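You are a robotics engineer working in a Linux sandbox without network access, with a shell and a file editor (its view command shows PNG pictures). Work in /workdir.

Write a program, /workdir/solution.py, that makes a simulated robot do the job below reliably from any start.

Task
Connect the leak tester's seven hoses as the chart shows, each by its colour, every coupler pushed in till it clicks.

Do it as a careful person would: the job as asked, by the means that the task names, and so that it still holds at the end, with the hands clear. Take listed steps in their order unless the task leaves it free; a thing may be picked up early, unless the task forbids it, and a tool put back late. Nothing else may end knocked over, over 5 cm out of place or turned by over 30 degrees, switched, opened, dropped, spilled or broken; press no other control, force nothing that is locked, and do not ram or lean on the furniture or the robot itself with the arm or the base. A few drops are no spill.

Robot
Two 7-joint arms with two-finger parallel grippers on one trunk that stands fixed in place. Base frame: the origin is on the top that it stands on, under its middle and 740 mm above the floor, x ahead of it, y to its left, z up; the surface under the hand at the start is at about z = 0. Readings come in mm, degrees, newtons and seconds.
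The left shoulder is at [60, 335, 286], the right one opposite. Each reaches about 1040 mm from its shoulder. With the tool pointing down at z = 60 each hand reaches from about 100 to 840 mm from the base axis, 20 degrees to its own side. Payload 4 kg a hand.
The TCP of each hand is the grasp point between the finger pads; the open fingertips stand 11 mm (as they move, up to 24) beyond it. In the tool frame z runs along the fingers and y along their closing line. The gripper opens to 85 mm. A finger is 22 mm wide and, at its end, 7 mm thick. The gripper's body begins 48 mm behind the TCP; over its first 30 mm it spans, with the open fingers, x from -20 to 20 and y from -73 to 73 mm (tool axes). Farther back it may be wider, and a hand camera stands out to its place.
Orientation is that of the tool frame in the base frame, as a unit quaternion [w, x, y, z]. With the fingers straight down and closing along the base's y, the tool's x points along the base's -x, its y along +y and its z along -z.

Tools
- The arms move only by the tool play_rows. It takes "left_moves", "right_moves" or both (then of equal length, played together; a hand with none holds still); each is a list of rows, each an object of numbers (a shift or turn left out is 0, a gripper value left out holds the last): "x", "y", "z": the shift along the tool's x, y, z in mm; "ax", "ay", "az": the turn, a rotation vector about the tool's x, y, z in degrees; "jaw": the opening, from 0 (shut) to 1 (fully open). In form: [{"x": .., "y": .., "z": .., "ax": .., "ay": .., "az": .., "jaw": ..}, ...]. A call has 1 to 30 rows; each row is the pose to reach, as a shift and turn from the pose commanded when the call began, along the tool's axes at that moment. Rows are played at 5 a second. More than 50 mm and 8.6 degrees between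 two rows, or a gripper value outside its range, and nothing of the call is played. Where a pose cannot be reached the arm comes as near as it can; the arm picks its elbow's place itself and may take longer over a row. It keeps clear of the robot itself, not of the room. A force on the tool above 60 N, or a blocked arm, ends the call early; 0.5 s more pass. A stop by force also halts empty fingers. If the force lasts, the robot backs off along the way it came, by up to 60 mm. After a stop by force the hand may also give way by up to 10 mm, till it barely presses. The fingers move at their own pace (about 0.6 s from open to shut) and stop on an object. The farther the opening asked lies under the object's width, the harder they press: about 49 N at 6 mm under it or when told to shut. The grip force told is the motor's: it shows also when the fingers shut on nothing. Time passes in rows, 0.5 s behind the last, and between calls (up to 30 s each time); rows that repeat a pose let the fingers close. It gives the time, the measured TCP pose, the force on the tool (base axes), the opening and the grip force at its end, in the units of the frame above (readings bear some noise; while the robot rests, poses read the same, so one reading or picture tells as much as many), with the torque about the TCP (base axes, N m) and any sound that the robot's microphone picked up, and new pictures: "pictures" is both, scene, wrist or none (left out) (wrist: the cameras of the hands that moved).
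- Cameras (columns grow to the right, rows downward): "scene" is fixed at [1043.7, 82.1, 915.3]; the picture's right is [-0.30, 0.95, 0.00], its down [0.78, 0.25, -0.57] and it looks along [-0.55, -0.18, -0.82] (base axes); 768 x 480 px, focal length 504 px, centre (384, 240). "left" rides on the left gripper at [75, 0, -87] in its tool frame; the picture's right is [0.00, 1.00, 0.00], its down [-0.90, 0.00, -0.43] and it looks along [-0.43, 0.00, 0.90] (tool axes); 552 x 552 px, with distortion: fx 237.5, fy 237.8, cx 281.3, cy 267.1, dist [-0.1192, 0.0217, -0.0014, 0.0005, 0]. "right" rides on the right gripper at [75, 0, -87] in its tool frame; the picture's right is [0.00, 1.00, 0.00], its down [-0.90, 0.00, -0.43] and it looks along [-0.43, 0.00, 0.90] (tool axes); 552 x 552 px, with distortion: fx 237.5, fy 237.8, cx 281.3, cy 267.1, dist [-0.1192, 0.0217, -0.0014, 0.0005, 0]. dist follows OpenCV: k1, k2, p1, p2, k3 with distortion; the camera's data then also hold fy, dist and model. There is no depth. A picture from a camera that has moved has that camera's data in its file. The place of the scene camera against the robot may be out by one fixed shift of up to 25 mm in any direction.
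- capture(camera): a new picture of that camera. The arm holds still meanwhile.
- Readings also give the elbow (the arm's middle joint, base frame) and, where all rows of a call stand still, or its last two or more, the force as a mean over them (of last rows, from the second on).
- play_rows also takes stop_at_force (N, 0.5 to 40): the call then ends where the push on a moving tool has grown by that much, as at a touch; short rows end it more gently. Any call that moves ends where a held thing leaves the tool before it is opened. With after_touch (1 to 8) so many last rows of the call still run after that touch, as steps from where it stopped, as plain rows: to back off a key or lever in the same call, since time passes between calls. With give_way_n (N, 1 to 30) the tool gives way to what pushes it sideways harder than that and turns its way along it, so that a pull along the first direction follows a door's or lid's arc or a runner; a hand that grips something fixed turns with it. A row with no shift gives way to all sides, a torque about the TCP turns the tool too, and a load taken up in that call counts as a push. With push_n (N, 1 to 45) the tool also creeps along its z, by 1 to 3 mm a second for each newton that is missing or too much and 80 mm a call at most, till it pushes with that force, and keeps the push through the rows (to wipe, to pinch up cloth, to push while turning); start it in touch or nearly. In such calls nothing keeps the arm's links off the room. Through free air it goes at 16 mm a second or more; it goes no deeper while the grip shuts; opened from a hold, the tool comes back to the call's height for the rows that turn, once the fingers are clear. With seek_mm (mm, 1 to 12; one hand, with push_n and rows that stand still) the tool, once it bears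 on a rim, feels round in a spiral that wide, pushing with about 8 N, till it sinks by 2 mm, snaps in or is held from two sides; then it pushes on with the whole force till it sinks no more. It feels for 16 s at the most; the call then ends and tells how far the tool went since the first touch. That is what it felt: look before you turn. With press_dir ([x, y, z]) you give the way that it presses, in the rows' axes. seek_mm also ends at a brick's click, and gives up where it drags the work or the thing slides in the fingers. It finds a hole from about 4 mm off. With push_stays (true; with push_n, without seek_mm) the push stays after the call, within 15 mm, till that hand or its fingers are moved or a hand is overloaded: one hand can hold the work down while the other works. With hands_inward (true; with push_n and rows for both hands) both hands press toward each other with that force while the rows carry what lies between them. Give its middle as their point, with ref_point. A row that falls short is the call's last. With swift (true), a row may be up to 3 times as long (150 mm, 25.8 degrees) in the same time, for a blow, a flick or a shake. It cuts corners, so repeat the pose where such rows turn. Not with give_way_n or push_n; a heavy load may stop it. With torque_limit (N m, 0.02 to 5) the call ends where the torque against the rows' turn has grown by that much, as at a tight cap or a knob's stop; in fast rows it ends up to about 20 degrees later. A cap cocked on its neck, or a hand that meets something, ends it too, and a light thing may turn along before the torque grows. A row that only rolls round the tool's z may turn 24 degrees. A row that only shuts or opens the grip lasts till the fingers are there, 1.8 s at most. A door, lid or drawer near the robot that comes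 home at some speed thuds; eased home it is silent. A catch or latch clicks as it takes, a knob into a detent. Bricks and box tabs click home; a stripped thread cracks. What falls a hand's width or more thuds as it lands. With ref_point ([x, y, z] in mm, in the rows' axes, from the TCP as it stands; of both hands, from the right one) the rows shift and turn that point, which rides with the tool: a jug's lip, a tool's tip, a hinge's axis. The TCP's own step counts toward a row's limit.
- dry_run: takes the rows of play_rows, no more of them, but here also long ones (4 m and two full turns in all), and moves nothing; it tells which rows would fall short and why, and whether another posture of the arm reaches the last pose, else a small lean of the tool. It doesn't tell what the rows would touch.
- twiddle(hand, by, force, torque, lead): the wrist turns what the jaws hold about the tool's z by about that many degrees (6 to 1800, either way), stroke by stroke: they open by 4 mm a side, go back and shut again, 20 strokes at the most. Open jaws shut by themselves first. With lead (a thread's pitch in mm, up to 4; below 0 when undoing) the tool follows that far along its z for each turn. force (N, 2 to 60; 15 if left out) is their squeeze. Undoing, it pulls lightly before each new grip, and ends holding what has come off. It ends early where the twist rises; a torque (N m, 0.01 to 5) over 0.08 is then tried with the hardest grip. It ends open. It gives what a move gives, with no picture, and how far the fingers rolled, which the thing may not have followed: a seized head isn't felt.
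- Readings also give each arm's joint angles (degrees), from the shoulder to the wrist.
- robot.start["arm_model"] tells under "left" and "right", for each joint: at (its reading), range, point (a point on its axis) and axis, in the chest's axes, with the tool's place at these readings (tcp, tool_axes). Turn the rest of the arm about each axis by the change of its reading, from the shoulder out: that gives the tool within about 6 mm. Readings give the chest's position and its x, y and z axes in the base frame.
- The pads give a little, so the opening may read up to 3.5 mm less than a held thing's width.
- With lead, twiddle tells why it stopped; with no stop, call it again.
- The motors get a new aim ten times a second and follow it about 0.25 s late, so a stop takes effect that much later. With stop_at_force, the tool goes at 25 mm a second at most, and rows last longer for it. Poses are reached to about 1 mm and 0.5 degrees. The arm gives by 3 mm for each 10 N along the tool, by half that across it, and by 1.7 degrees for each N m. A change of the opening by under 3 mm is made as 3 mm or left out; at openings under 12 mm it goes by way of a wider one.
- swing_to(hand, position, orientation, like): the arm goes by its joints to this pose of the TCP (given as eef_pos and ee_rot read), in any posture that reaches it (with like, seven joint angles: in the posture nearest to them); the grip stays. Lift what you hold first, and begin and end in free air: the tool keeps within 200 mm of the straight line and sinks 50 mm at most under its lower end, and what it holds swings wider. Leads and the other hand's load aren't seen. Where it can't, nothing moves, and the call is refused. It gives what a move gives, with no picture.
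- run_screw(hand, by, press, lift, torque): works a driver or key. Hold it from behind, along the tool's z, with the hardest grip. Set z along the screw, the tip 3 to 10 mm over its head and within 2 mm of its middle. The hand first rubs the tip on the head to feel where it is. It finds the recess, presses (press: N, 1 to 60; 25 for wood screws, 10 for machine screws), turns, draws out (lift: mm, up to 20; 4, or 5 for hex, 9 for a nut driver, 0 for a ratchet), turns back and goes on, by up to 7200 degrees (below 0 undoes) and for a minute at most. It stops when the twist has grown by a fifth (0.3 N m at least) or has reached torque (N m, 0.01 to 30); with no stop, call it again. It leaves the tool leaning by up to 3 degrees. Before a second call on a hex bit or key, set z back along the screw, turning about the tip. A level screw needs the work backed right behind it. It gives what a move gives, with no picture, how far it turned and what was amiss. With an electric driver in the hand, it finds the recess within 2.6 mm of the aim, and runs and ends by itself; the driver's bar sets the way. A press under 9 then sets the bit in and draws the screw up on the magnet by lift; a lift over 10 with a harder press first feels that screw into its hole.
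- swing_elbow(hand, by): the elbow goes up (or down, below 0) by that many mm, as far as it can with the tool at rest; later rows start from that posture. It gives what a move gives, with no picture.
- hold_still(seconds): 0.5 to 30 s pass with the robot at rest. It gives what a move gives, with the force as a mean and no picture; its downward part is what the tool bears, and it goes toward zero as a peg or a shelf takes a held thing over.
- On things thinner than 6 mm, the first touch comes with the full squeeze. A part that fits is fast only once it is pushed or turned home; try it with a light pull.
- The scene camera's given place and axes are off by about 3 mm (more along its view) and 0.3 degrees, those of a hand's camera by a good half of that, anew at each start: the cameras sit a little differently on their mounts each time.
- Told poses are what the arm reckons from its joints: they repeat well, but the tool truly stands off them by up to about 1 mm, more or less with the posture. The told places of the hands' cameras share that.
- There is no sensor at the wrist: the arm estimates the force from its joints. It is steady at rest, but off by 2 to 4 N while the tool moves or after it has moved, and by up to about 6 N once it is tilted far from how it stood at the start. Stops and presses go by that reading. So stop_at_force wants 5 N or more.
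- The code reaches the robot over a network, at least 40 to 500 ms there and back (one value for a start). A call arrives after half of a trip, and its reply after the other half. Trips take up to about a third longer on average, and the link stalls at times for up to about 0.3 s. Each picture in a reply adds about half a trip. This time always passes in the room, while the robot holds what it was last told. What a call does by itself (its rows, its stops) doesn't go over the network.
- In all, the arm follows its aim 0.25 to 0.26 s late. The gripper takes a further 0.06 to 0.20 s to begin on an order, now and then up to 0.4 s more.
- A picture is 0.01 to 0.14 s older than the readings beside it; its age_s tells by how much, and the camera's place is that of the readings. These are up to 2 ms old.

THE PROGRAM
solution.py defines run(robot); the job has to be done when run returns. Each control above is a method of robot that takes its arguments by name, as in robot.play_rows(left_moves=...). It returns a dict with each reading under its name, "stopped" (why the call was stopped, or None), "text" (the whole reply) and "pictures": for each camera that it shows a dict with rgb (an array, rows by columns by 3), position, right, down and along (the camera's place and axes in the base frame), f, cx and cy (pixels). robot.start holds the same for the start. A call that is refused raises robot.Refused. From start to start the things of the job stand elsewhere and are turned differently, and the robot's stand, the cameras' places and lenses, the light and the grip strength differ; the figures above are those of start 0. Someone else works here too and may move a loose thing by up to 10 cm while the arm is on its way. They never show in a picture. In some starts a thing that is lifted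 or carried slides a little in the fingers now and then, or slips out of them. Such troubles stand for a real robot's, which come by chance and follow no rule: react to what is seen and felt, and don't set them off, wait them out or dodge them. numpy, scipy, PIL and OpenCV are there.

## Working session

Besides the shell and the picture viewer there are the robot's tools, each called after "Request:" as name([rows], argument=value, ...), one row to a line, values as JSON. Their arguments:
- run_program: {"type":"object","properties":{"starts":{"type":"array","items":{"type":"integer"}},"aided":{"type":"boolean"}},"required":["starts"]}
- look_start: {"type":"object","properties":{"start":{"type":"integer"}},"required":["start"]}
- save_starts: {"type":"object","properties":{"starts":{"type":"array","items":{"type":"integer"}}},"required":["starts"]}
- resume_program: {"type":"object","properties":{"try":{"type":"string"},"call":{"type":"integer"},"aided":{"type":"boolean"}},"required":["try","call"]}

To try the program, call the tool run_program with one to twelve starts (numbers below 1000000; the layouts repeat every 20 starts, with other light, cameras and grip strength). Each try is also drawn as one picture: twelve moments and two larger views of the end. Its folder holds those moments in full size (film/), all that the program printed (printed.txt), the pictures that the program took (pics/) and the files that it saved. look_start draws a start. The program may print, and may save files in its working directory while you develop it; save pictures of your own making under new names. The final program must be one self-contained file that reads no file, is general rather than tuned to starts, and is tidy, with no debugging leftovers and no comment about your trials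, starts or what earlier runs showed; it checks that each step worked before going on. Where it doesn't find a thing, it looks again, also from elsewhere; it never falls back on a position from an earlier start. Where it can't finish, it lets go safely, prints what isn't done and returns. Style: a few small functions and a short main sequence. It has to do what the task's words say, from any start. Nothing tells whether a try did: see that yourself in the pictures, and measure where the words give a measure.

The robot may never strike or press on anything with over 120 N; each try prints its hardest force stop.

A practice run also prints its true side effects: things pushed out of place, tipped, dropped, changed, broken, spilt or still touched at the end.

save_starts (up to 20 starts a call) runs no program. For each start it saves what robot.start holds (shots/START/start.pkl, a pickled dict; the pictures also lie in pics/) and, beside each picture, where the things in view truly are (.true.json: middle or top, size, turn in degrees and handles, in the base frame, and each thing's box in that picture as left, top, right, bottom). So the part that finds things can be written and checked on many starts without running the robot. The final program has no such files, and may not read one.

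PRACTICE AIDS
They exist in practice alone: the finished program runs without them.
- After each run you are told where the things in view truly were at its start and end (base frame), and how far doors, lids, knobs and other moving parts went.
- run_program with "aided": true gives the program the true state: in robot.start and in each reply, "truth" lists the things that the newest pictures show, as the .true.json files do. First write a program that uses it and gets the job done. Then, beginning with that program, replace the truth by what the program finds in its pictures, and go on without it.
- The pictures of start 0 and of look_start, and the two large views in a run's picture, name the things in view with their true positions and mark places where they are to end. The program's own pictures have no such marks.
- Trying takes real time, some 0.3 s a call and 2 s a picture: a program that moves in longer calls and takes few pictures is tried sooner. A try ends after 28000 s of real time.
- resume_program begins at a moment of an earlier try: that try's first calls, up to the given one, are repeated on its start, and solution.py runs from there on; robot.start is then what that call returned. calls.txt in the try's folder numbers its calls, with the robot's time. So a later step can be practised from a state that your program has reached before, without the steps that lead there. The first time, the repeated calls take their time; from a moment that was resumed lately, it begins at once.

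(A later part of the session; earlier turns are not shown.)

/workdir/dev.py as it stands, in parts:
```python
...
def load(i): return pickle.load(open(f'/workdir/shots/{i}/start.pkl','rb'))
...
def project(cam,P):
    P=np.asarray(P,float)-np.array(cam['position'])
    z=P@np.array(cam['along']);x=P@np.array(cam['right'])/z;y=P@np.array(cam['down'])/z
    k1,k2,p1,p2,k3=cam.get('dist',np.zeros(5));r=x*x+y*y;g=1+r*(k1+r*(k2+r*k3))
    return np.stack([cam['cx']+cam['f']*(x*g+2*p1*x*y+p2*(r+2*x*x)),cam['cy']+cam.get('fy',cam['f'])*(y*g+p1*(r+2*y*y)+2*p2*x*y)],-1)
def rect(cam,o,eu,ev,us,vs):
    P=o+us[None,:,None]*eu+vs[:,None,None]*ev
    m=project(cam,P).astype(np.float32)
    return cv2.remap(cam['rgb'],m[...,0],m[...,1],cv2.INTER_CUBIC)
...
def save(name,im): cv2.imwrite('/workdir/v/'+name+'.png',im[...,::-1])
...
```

Request:
resume_program(try="004_start10", call=26)

```text
start 10: the program ran to its end; ended at 132 s after 56 calls; force stops 0; side effects: lt green hose a is still touched; picture: runs/007_start10/film.png
truly, at the start (base frame, mm): blue hose middle [304.0, -381.0, 3.0]; blue coupler middle [203.0, -360.0, 8.0], turned 64.0 degrees; blue coupler middle [226.0, -314.0, 8.0], turned 64.0 degrees; white hose middle [375.0, -253.0, 4.0]; white coupler middle [272.0, -248.0, 8.0], turned 73.0 degrees; white coupler middle [287.0, -199.0, 8.0], turned 72.0 degrees; black hose middle [427.0, -207.0, 10.0]; black coupler middle [389.0, -116.0, 8.0], turned -150.0 degrees; black coupler middle [433.0, -114.0, 9.0], turned 168.0 degrees; green hose middle [547.0, -124.0, 4.0]; green coupler middle [473.0, -52.0, 8.0], turned 31.0 degrees; green coupler middle [518.0, -25.0, 8.0], turned 31.0 degrees; orange hose middle [627.0, -9.0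, 3.0]; orange coupler middle [533.0, 29.0, 8.0], turned 55.0 degrees; orange coupler middle [562.0, 72.0, 8.0], turned 55.0 degrees; yellow hose middle [742.0, -22.0, 4.0]
truly, at the end (base frame, mm): blue hose middle [304.0, -381.0, 3.0]; blue coupler middle [203.0, -360.0, 8.0], turned 64.0 degrees; blue coupler middle [226.0, -314.0, 8.0], turned 64.0 degrees; white hose middle [375.0, -253.0, 4.0]; white coupler middle [272.0, -248.0, 8.0], turned 73.0 degrees; white coupler middle [287.0, -199.0, 8.0], turned 72.0 degrees; black hose middle [427.0, -207.0, 10.0]; black coupler middle [389.0, -116.0, 8.0], turned -150.0 degrees; black coupler middle [433.0, -114.0, 9.0], turned 168.0 degrees; green hose middle [523.0, -104.0, 23.0]; green coupler middle [434.0, -46.0, 54.0], turned 44.0 degrees; green coupler middle [520.0, 7.0, 8.0], turned 16.0 degrees; orange hose middle [627.0, -9.0, 3.0]; orange coupler middle [533.0, 29.0, 8.0], turned 55.0 degrees; orange coupler middle [562.0, 72.0, 8.0], turned 55.0 degrees; yellow hose middle [742.0, -22.0, 4.0]
.4 327.8  45.5] F [20.6 -1.6 -1.1] t 70.7 []
2,0 from d,s,z [ 43.  330.5  50.2] F [1.5 0.6 0.7] t 72.5 []
      to d,s,z [ 37.4 329.7  50.6] F [19.9 -1.4 -0.7] t 74.1 []
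3.5,0 from d,s,z [ 42.5 331.6  50.4] F [ 1.  -0.7  1.1] t 76.0 []
      to d,s,z [ 37.4 331.2  50.8] F [22.2 -3.   2.8] t 77.6 []
5,0 from d,s,z [ 42.6 333.2  49.8] F [ 1.9  1.2 -0.5] t 79.5 []
      to d,s,z [ 37.4 332.2  50.4] F [20.9 -2.9  0.9] t 81.1 []
-3.5,0 from d,s,z [ 42.7 324.7  50.1] F [0.3 0.1 0.7] t 82.9 []
      to d,s,z [ 37.2 323.9  50.8] F [22.1 -2.3  3.8] t 84.5 []
seek d,s,z [ 42.2 328.1  55. ] F [ 1.8 -0.4  0.7] t 86.3 []
    d,s,z [ 31.9 327.8  51.1] F [ 6.9 -2.   2.6] t 103.9 ['the right tool went since the first touch: [-2.6, 2.6, -3.5]']
pull d,s,z [ 32.  328.   50.7] F [-6.2  1.2  1.3] t 105.1 []
pull d,s,z [ 46.8 327.2  50.5] F [1.5 0.4 1.3] t 106.3 []
tilt 8 d,s,z [ 42.1 328.1  44.6] F [ 1.8 -0.3  1.5] t 107.5 []
     d,s,z [ 32.8 327.9  45.4] F [22.6 -4.3  1.9] t 109.1 []
     d,s,z [ 31.1 327.8  45.7] F [28.6 -4.7  1.5] t 110.3 []
     d,s,z [ 30.9 327.7  46. ] F [38.9 -5.8  0.7] t 111.5 []
     d,s,z [ 29.6 327.5  45.9] F [43.8 -4.1 -1.3] t 112.6 []
     d,s,z [ 28.9 327.9  47.1] F [0.7 0.3 0.2] t 114.3 ['stops so far: 1', 'stopped in row 3 (right hand): the arm was blocked; the commanded pose is now the measured one']
pull d,s,z [ 29.1 327.9  46.2] F [-14.    2.1   0.6] t 115.5 ['stops so far: 1']
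pull d,s,z [ 51.9 328.3  46.6] F [-1.1  0.6  1.5] t 117.4 ['stops so far: 1']
tilt -8 d,s,z [ 42.4 327.7  54.7] F [0.4 0.6 0.4] t 119.6 ['stops so far: 1']
     d,s,z [ 30.6 327.8  54.3] F [19.2 -0.7  0.7] t 121.2 ['stops so far: 1']
     d,s,z [ 30.4 327.6  54.5] F [28.6 -0.9 -1.4] t 122.3 ['stops so far: 1']
     d,s,z [ 30.2 327.3  55.1] F [39.2 -1.  -2. ] t 123.5 ['stops so far: 1']
     d,s,z [ 29.5 327.1  55.6] F [46.9  0.6 -1.9] t 125.3 ['stops so far: 1']
     d,s,z [ 29.4 327.   55.6] F [46.5  0.7 -1.9] t 126.3 ['right hand out of reach, approached as far as the arm can: row 2 (row 2: the arm would meet the other arm; short by 5.0 mm and 0.0 degrees)', 'stops so far: 1']
pull d,s,z [ 29.9 327.1  54.9] F [32.5 -1.8 -0.5] t 127.5 ['stops so far: 1']
pull d,s,z [ 29.8 327.6  54.3] F [17.5 -1.8  0. ] t 128.6 ['stops so far: 1']
pull d,s,z [ 29.9 328.2  53.7] F [ 2.9  1.2 -2.3] t 129.8 ['stops so far: 1']
pull d,s,z [ 29.9 328.4  53.1] F [-13.6   1.   -2.1] t 131.0 ['stops so far: 1']
pull d,s,z [ 53.5 328.1  55. ] F [-0.1  0.1  0.4] t 132.3 ['stops so far: 1']
```

```bash
cd /workdir; cut -c1-250 runs/007_start10/printed.txt | head -45
```

```text
0,0 from d,s,z [ 42.6 328.4  49.8] F [1.4 0.4 0.7] t 49.0 []
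      to d,s,z [ 32.  327.8  50.6] F [13.6 -2.2  1.1] t 50.6 []
0,2 from d,s,z [ 43.7 328.5  51.9] F [ 1.4 -0.4  0.7] t 52.4 []
      to d,s,z [ 31.7 328.1  52. ] F [12.8 -2.1  0.6] t 53.9 []
0,3.5 from d,s,z [ 44.1 329.2  54.3] F [2.5 1.5 0.8] t 55.7 []
      to d,s,z [ 32.6 327.9  53.3] F [14.6 -0.7  1.1] t 57.3 []
0,5 from d,s,z [ 42.4 328.7  54.7] F [ 1.6 -0.1  1.2] t 59.0 []
      to d,s,z [ 34.2 327.8  54.5] F [16.3 -1.6 -2.5] t 60.6 []
0,-2 from d,s,z [ 42.2 328.3  47.4] F [ 1.1  0.6 -0.2] t 62.5 []
      to d,s,z [ 37.4 328.2  48.5] F [19.5 -0.3 -0.7] t 64.0 []
0,-3.5 from d,s,z [ 42.4 328.3  46.4] F [1.3 1.  0.7] t 65.8 []
      to d,s,z [ 37.5 328.   47.2] F [19.5 -0.4 -0.5] t 67.4 []
0,-5 from d,s,z [ 42.5 328.3  44.7] F [ 0.6  0.4 -0.8] t 69.2 []
      to d,s,z [ 37.4 327.8  45.5] F [20.6 -1.6 -1.1] t 70.7 []
2,0 from d,s,z [ 43.  330.5  50.2] F [1.5 0.6 0.7] t 72.5 []
      to d,s,z [ 37.4 329.7  50.6] F [19.9 -1.4 -0.7] t 74.1 []
3.5,0 from d,s,z [ 42.5 331.6  50.4] F [ 1.  -0.7  1.1] t 76.0 []
      to d,s,z [ 37.4 331.2  50.8] F [22.2 -3.   2.8] t 77.6 []
5,0 from d,s,z [ 42.6 333.2  49.8] F [ 1.9  1.2 -0.5] t 79.5 []
      to d,s,z [ 37.4 332.2  50.4] F [20.9 -2.9  0.9] t 81.1 []
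-3.5,0 from d,s,z [ 42.7 324.7  50.1] F [0.3 0.1 0.7] t 82.9 []
      to d,s,z [ 37.2 323.9  50.8] F [22.1 -2.3  3.8] t 84.5 []
seek d,s,z [ 42.2 328.1  55. ] F [ 1.8 -0.4  0.7] t 86.3 []
    d,s,z [ 31.9 327.8  51.1] F [ 6.9 -2.   2.6] t 103.9 ['the right tool went since the first touch: [-2.6, 2.6, -3.5]']
pull d,s,z [ 32.  328.   50.7] F [-6.2  1.2  1.3] t 105.1 []
pull d,s,z [ 46.8 327.2  50.5] F [1.5 0.4 1.3] t 106.3 []
tilt 8 d,s,z [ 42.1 328.1  44.6] F [ 1.8 -0.3  1.5] t 107.5 []
     d,s,z [ 32.8 327.9  45.4] F [22.6 -4.3  1.9] t 109.1 []
     d,s,z [ 31.1 327.8  45.7] F [28.6 -4.7  1.5] t 110.3 []
     d,s,z [ 30.9 327.7  46. ] F [38.9 -5.8  0.7] t 111.5 []
     d,s,z [ 29.6 327.5  45.9] F [43.8 -4.1 -1.3] t 112.6 []
     d,s,z [ 28.9 327.9  47.1] F [0.7 0.3 0.2] t 114.3 ['stops so far: 1', 'stopped in row 3 (right hand): the arm was blocked; the commanded pose is now the measured one']
pull d,s,z [ 29.1 327.9  46.2] F [-14.    2.1   0.6] t 115.5 ['stops so far: 1']
pull d,s,z [ 51.9 328.3  46.6] F [-1.1  0.6  1.5] t 117.4 ['stops so far: 1']
tilt -8 d,s,z [ 42.4 327.7  54.7] F [0.4 0.6 0.4] t 119.6 ['stops so far: 1']
     d,s,z [ 30.6 327.8  54.3] F [19.2 -0.7  0.7] t 121.2 ['stops so far: 1']
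     d,s,z [ 30.4 327.6  54.5] F [28.6 -0.9 -1.4] t 122.3 ['stops so far: 1']
     d,s,z [ 30.2 327.3  55.1] F [39.2 -1.  -2. ] t 123.5 ['stops so far: 1']
     d,s,z [ 29.5 327.1  55.6] F [46.9  0.6 -1.9] t 125.3 ['stops so far: 1']
     d,s,z [ 29.4 327.   55.6] F [46.5  0.7 -1.9] t 126.3 ['right hand out of reach, approached as far as the arm can: row 2 (row 2: the arm would meet the other arm; short by 5.0 mm and 0.0 degrees)', 'stops so far: 1']
pull d,s,z [ 29.9 327.1  54.9] F [32.5 -1.8 -0.5] t 127.5 ['stops so far: 1']
pull d,s,z [ 29.8 327.6  54.3] F [17.5 -1.8  0. ] t 128.6 ['stops so far: 1']
pull d,s,z [ 29.9 328.2  53.7] F [ 2.9  1.2 -2.3] t 129.8 ['stops so far: 1']
pull d,s,z [ 29.9 328.4  53.1] F [-13.6   1.   -2.1] t 131.0 ['stops so far: 1']
pull d,s,z [ 53.5 328.1  55. ] F [-0.1  0.1  0.4] t 132.3 ['stops so far: 1']
```

```bash
cd /workdir; cat > t9.py <<'EOF'
from dev import *
L=pickle.load(open('layouts.pkl','rb'))
rows={};tiles=[]
for i in range(20):
    y=L[i];e=np.array([np.cos(np.radians(y[2])),np.sin(np.radians(y[2])),0]);n=np.array([e[1],-e[0],0]);a=np.r_[y[:2],0]-356*e
    nm='left' if y[2]>100 else 'right'
    c=load(i)['pictures'][nm]
    P=a+np.arange(0,700,10)[:,None,None]*e+np.arange(50,280,10)[None,:,None]*n
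    uv=project(c,P.reshape(-1,3)).round().astype(int);ok=(uv>0).all(1)&(uv[:,0]<551)&(uv[:,1]<290)
    tab=np.median(c['rgb'][uv[ok,1],uv[ok,0]],0)
    print(i,tab,end=' ')
    im=rect(c,a+[0,0,8],e,n,np.arange(-100,700,1.5),np.arange(-40,230,1.5));tiles.append(np.clip(im/tab*150,0,255).astype(np.uint8))
    for t in json.load(open(f'shots/{i}/pics/000_{nm}.true.json'))['things']:
        if 'coupler' not in t['name'] or abs(t['yaw']-y[2])>45: continue
        u=np.array([np.cos(np.radians(t['yaw']+90)),np.sin(np.radians(t['yaw']+90)),0]);p=np.array(t['centre'])
        for key,off in ((t['name'].split()[0],-8),('brass',8)):
            x,v=project(c,p+off*u).round().astype(int)
            if 5<x<545 and 5<v<290: rows.setdefault(key,[]).append(c['rgb'][v,x]/tab)
print()
np.set_printoptions(precision=2)
for k,v in rows.items():
    v=np.array(v,np.float32);h=cv2.cvtColor(v[None],cv2.COLOR_RGB2HSV)[0]
    print(k,len(v),[np.percentile(h[:,j],[5,25,50,75,95]) for j in range(3)])
save('a',np.vstack([np.hstack(tiles[k:k+3]) for k in range(0,18,3)]))
EOF
python3 t9.py
```

```text
0 [165. 169. 171.] 1 [173. 180. 187.] 2 [137.  142.5 146.5] 3 [161. 170. 181.] 4 [146. 153. 164.] 5 [176. 194. 206.] 6 [149. 157. 165.] 7 [156. 163. 165.] 8 [192. 204. 216.] 9 [171. 180. 185.] 10 [169. 180. 192.] 11 [177.5 189.  190.5] 12 [168. 175. 186.] 13 [146.  156.5 156. ] 14 [140. 145. 156.] 15 [182. 182. 178.] 16 [163. 170. 181.] 17 [172. 190. 201.] 18 [211. 227. 240.] 19 [147. 153. 160.] 
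blue 34 [array([220.43, 221.19, 221.64, 222.15, 223.35]), array([0.61, 0.62, 0.66, 0.71, 0.74]), array([0.94, 1.05, 1.12, 1.19, 1.25])]
brass 171 [array([37.35, 39.65, 41.08, 43.37, 51.27]), array([0.45, 0.59, 0.67, 0.72, 0.76]), array([0.61, 0.78, 0.99, 1.22, 1.53])]
white 36 [array([12.75, 24.44, 27.89, 35.6 , 43.5 ]), array([0.02, 0.04, 0.06, 0.08, 0.12]), array([1.26, 1.33, 1.39, 1.44, 1.53])]
black 32 [array([ 17.23, 203.61, 244.35, 291.18, 341.48]), array([0.01, 0.02, 0.03, 0.04, 0.06]), array([0.24, 0.41, 0.47, 0.49, 0.55])]
green 40 [array([136.09, 137.66, 138.73, 139.64, 140.9 ]), array([0.44, 0.5 , 0.52, 0.57, 0.71]), array([0.77, 0.84, 0.9 , 1.  , 1.03])]
orange 26 [array([18.91, 19.75, 20.31, 20.71, 22.06]), array([0.59, 0.63, 0.68, 0.73, 0.83]), array([1.18, 1.32, 1.41, 1.51, 1.55])]
```

View /workdir/v/a.png

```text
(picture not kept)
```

```bash
cd /workdir; ls; ls runs; cat kin.py | head -5; python3 -c "import numba" ; python3 -c "import matplotlib; print('mpl')"; python3 --version
```

```text
dev.py
head.py
kin.py
layouts.pkl
mont.py
pics
runs
shots
solution.py
start0
t1.py
t2.py
t3.py
t4.py
t5.py
t6.py
t7.py
t8.py
t9.py
v
002_start1
003_start10
004_start10
005_start10
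006_start0
006_start10
006_start4
007_start10
import numpy as np
from scipy.spatial.transform import Rotation as Rot
def unit(v): return v/np.linalg.norm(v,axis=-1,keepdims=True)
class Kin:
    def __init__(s,start,name):
Python 3.13.15Traceback (most recent call last):
  File "<string>", line 1, in <module>
    import numba
ModuleNotFoundError: No module named 'numba'
Traceback (most recent call last):
  File "<string>", line 1, in <module>
    import matplotlib; print('mpl')
    ^^^^^^^^^^^^^^^^^
ModuleNotFoundError: No module named 'matplotlib'
```

```bash
cd /workdir && ls -la && cat dev.py head.py kin.py t3.py mont.py
```

```text
total 88
drwxr-xr-x  7 agent agent 4096 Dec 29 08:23 .
drwxr-xr-x 22 root  root  4096 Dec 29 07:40 ..
-rw-r--r--  1 agent agent 1727 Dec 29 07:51 dev.py
-rw-r--r--  1 agent agent 1620 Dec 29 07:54 head.py
-rw-r--r--  1 agent agent 2154 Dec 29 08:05 kin.py
-rw-r--r--  1 agent agent 1242 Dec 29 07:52 layouts.pkl
-rw-r--r--  1 agent agent  767 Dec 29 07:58 mont.py
drwxr-xr-x  2 agent agent 4096 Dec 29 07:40 pics
drwxr-xr-x 10 agent agent 4096 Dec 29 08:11 runs
drwxr-xr-x 22 agent agent 4096 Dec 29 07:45 shots
-rw-r--r--  1 agent agent 2999 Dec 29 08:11 solution.py
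drwxr-xr-x  3 agent agent 4096 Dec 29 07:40 start0
-rw-r--r--  1 agent agent 2578 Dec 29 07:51 t1.py
-rw-r--r--  1 agent agent 1843 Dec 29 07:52 t2.py
-rw-r--r--  1 agent agent 2335 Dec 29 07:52 t3.py
-rw-r--r--  1 agent agent 1175 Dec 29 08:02 t4.py
-rw-r--r--  1 agent agent 1948 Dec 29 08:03 t5.py
-rw-r--r--  1 agent agent 1022 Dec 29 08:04 t6.py
-rw-r--r--  1 agent agent 1393 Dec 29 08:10 t7.py
-rw-r--r--  1 agent agent 1165 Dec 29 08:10 t8.py
-rw-r--r--  1 agent agent 1432 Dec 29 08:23 t9.py
drwxr-xr-x  2 agent agent 4096 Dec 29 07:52 v
import pickle, json, numpy as np, cv2
def load(i): return pickle.load(open(f'/workdir/shots/{i}/start.pkl','rb'))
def ray(cam,u,v):
    p=np.array([[[u,v]]],float)
    K=np.array([[cam['f'],0,cam['cx']],[0,cam.get('fy',cam['f']),cam['cy']],[0,0,1]])
    d=np.array(cam.get('dist',np.zeros(5)),float)
    x,y=cv2.undistortPointsIter(p,K,d,None,None,(3,50,1e-9))[0,0]
    return x*np.array(cam['right'])+y*np.array(cam['down'])+np.array(cam['along'])
def onz(cam,u,v,z):
    r=ray(cam,u,v);p=np.array(cam['position']);return p+r*(z-p[2])/r[2]
def onplane(cam,u,v,p0,n):
    r=ray(cam,u,v);p=np.array(cam['position']);return p+r*((p0-p)@n)/(r@n)
def project(cam,P):
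    P=np.asarray(P,float)-np.array(cam['position'])
    z=P@np.array(cam['along']);x=P@np.array(cam['right'])/z;y=P@np.array(cam['down'])/z
    k1,k2,p1,p2,k3=cam.get('dist',np.zeros(5));r=x*x+y*y;g=1+r*(k1+r*(k2+r*k3))
    return np.stack([cam['cx']+cam['f']*(x*g+2*p1*x*y+p2*(r+2*x*x)),cam['cy']+cam.get('fy',cam['f'])*(y*g+p1*(r+2*y*y)+2*p2*x*y)],-1)
def rect(cam,o,eu,ev,us,vs):
    P=o+us[None,:,None]*eu+vs[:,None,None]*ev
    m=project(cam,P).astype(np.float32)
    return cv2.remap(cam['rgb'],m[...,0],m[...,1],cv2.INTER_CUBIC)
def pic(path):
    c=json.load(open(path+'.json'));c={k:(np.array(v) if isinstance(v,list) else v) for k,v in c.items()}
    c['rgb']=cv2.imread(path+'.png')[...,::-1].copy();return c
def save(name,im): cv2.imwrite('/workdir/v/'+name+'.png',im[...,::-1])
def tri(obs):
    A=np.zeros((3,3));b=np.zeros(3)
    for cam,u,v in obs:
        r=ray(cam,u,v);r/=np.linalg.norm(r);M=np.eye(3)-np.outer(r,r);A+=M;b+=M@np.array(cam['position'])
    return np.linalg.solve(A,b)
np.set_printoptions(precision=1,suppress=True,linewidth=170)
import numpy as np, pickle, time
from scipy.spatial.transform import Rotation as Rot
np.set_printoptions(precision=1,suppress=True,linewidth=160)
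LOG=[]
def qmat(q): return Rot.from_quat([q[1],q[2],q[3],q[0]]).as_matrix()
class Hand:
    def __init__(s,robot,name):
        s.r=robot;s.n=name;s.last=robot.start
    @property
    def p(s): return np.array(s.last[s.n+'_eef_pos'],float)
    @property
    def R(s): return qmat(s.last[s.n+'_ee_rot'])
    def rows(s,rows,**k):
        t=time.time()
        s.last=s.r.play_rows(**{s.n+'_moves':rows},**k)
        LOG.append((s.n,rows,k,s.last))
        print(s.n,round(time.time()-t,1),'t',s.last['time'],s.p,s.last[s.n+'_joint angles'],s.last[s.n+'_contact_force'],s.last[s.n+'_wrist_torque'],s.last[s.n+'_opening'],s.last[s.n+'_finger_force'],s.last['stopped'],[l for l in s.last['text'].split('\n') if not l.startswith(('left','right_','time','chest','right j'))])
        return s.last
    def go(s,p,R,jaw=None,step=40,**k):
        p0,R0=s.p,s.R
        d=R0.T@(np.array(p)-p0);w=Rot.from_matrix(R0.T@R).as_rotvec(degrees=True)
        n=int(max(1,np.ceil(np.linalg.norm(d)/step),np.ceil(np.linalg.norm(w)/8)))
        rows=[]
        for i in range(1,n+1):
            r=dict(zip(['x','y','z','ax','ay','az'],map(float,np.r_[d,w]*i/n)))
            if jaw is not None:r['jaw']=jaw
            rows.append(r)
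        return s.rows(rows,**k)
def frame(yaw,pitch=0,roll=0):
    n=np.array([np.cos(np.radians(yaw)),np.sin(np.radians(yaw)),0]);z=np.array([0,0,-1.])
    R=np.c_[n,np.cross(z,n),z]
    return R@Rot.from_euler('XY',[roll,-pitch],degrees=True).as_matrix()
import numpy as np
from scipy.spatial.transform import Rotation as Rot
def unit(v): return v/np.linalg.norm(v,axis=-1,keepdims=True)
class Kin:
    def __init__(s,start,name):
        m=start['arm_model'][name];s.at=np.array(m['at']);s.range=np.array(m['range'])
        chest=np.array(start['chest position']);s.point=np.array(m['point'])+chest;s.axis=unit(np.array(m['axis']));s.tcp=np.array(m['tcp'])+chest;s.R0=np.array(m['tool_axes']).T
        s.sign=np.sign(-s.axis[0,2]);s.S=np.r_[s.point[0,:2],s.point[1,2]]
    def fk(s,q):
        q=np.atleast_2d(q);R=np.tile(np.eye(3),(len(q),1,1));t=np.zeros((len(q),3));P=[];A=[]
        for i in range(7):
            P.append(R@s.point[i]+t);A.append(R@s.axis[i])
            R=R@Rot.from_rotvec(np.outer(q[:,i]-s.at[i],s.axis[i]),degrees=True).as_matrix()
            t=P[-1]-R@s.point[i]
        return np.stack(P,1),np.stack(A,1),R@s.tcp+t,R@s.R0
    def swivel(s,q):
        P=s.fk(q)[0];v=unit(P[:,5]-P[:,1]);up=unit([0,0,1.]-v[:,2:]*v);e=P[:,3]-P[:,1]
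        return np.degrees(np.arctan2((e*np.cross(v,up)).sum(1),(e*up).sum(1)))
    def ik(s,p,R,sw):
        p=np.atleast_2d(p);R=R.reshape(-1,3,3);sw=np.radians(np.atleast_1d(sw))[:,None]
        v=p-309.5*R[:,:,2]-s.S;L=np.clip(np.linalg.norm(v,axis=1,keepdims=True),120,733);v=unit(v)
        f=(420.8**2-314.4**2+L*L)/(2*L);up=unit([0,0,1.]-v[:,2:]*v)
        E=f*v+np.sqrt(420.8**2-f*f)*(np.cos(sw)*up+np.sin(sw)*np.cross(v,up))
        F=Rot.identity(len(E));q=[]
        for a in (E,L*v-E,R[:,:,2]):
            a=unit(F.inv().apply(a));z,y=np.arctan2(a[:,1],a[:,0]),np.arccos(a[:,2].clip(-1,1))
            F=F*Rot.from_euler('ZY',np.c_[z,y]);q+=[z*s.sign,y]
        x=F.inv().apply(R[:,:,0]);q.append(np.arctan2(-x[:,1],-x[:,0])*s.sign);q[0]=-q[0]
        q=np.degrees(np.stack(q,1))
        for _ in range(3):
            P,A,t,Q=s.fk(q)
            J=np.concatenate([np.cross(A,t[:,None]-P)/300,A],2).transpose(0,2,1)
            e=np.c_[(p-t)/300,Rot.from_matrix(R@Q.transpose(0,2,1)).as_rotvec()]
            q=q+np.degrees(J.transpose(0,2,1)@np.linalg.solve(J@J.transpose(0,2,1)+1e-4*np.eye(6),e[...,None]))[...,0]
        return q
from dev import *
from scipy.optimize import minimize
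import time
def maps(cam):
    im=cv2.GaussianBlur(cam['rgb'].astype(np.float32),(0,0),1.0)
    s=im.sum(2)+40;r,g,b=np.moveaxis(im,2,0)
    m=np.stack([np.minimum(b-r,1.5*(b-g))/s/.2,np.minimum(g-r,4*(g-b))/s/.12,np.minimum(r-b,1.6*(r-g))/s/.25],-1)
    return np.clip(m*2-.6,0,1)
MOD=[(90,246),(414,518),(524,628)]
def model():
    P=[];W=[]
    for s in np.arange(40,700,18.):
        for d,z in [(0,20),(0,80),(-12,100),(-58,100),(25,0)]:
            w=np.array([1. if a<s<b and d<=0 else -.15 for a,b in MOD])
            P.append((s,d,z));W.append(w)
    return np.array(P),np.array(W)
P,W=model()
def score(cams,M,x):
    x=np.atleast_2d(x);c,s=np.cos(np.radians(x[:,2:3])),np.sin(np.radians(x[:,2:3]))
    u=P[:,0]-356
    Q=np.stack([x[:,0:1]+u*c+P[:,1]*s,x[:,1:2]+u*s-P[:,1]*c,P[:,2]+0*c],-1)
    t=0
    for cam,m in zip(cams,M):
        uv=project(cam,Q).astype(np.float32)
        rel=Q-cam['position'];ok=(rel@cam['along'])>.55*np.linalg.norm(rel,axis=-1)
        uv[~ok]=-9
        t=t+(cv2.remap(m,uv[...,0],uv[...,1],cv2.INTER_LINEAR)*W).sum((1,2))
    return t
out={}
ims=[]
for i in range(20):
    t=time.time()
    pics=load(i)['pictures'];cams=[pics[k] for k in ('scene','left','right')];M=[maps(c) for c in cams]
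    best=[]
    for yaw in range(0,180,6):
        G=np.array([(x,y,yaw) for x in range(250,700,25) for y in range(-300,300,25)],float)
        sc=score(cams,M,G);best.append((sc.max(),G[sc.argmax()]))
    x=max(best,key=lambda b:b[0])[1]
    r=[]
    for sel in ([0,1,2],[0],[1,2]):
        y=x.copy()
        for st in (8,4,2,1,.5):
            G=y+np.stack(np.meshgrid(*[np.arange(-4,5)]*3),-1).reshape(-1,3)*[st,st,st/5]
            sc=score([cams[k] for k in sel],[M[k] for k in sel],G);y=G[sc.argmax()]
        r.append((y,sc.max()))
    print(i,*[f'{y} {s:.0f}' for y,s in r],round(time.time()-t,1))
    out[i]=r[2][0]
    y=r[1][0];e=np.array([np.cos(np.radians(y[2])),np.sin(np.radians(y[2])),0]);n=np.array([e[1],-e[0],0]);a=np.r_[y[:2],0]-356*e;Z=np.array([0,0,1.])
    ims.append(np.vstack([rect(cams[0],a-162*n,e,Z,np.arange(-60,780,2),np.arange(430,100,-2)),rect(cams[0],a,e,Z,np.arange(-60,780,2),np.arange(110,0,-2))]))
pickle.dump(out,open('layouts.pkl','wb'))
save('a',np.vstack([np.hstack(ims[k:k+4]) for k in range(0,20,4)]))
import cv2,numpy as np,glob,sys
def mont(files,cols,out='v/a.png',scale=1.0,crop=None):
    ims=[]
    for f in files:
        im=cv2.imread(f)
        if crop: im=im[crop[1]:crop[3],crop[0]:crop[2]]
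        im=cv2.resize(im,None,fx=scale,fy=scale,interpolation=cv2.INTER_AREA if scale<1 else cv2.INTER_CUBIC)
        cv2.putText(im,f.split('/')[-1][:-4],(3,14),0,.5,(255,0,255),1);ims.append(im)
    H=max(i.shape[0] for i in ims);W=max(i.shape[1] for i in ims)
    ims=[cv2.copyMakeBorder(i,0,H-i.shape[0],0,W-i.shape[1],0) for i in ims]
    while len(ims)%cols: ims.append(ims[0]*0)
    cv2.imwrite(out,np.vstack([np.hstack(ims[i:i+cols]) for i in range(0,len(ims),cols)]))
if __name__=='__main__':
    mont(sys.argv[3:],int(sys.argv[1]),scale=float(sys.argv[2]))
```

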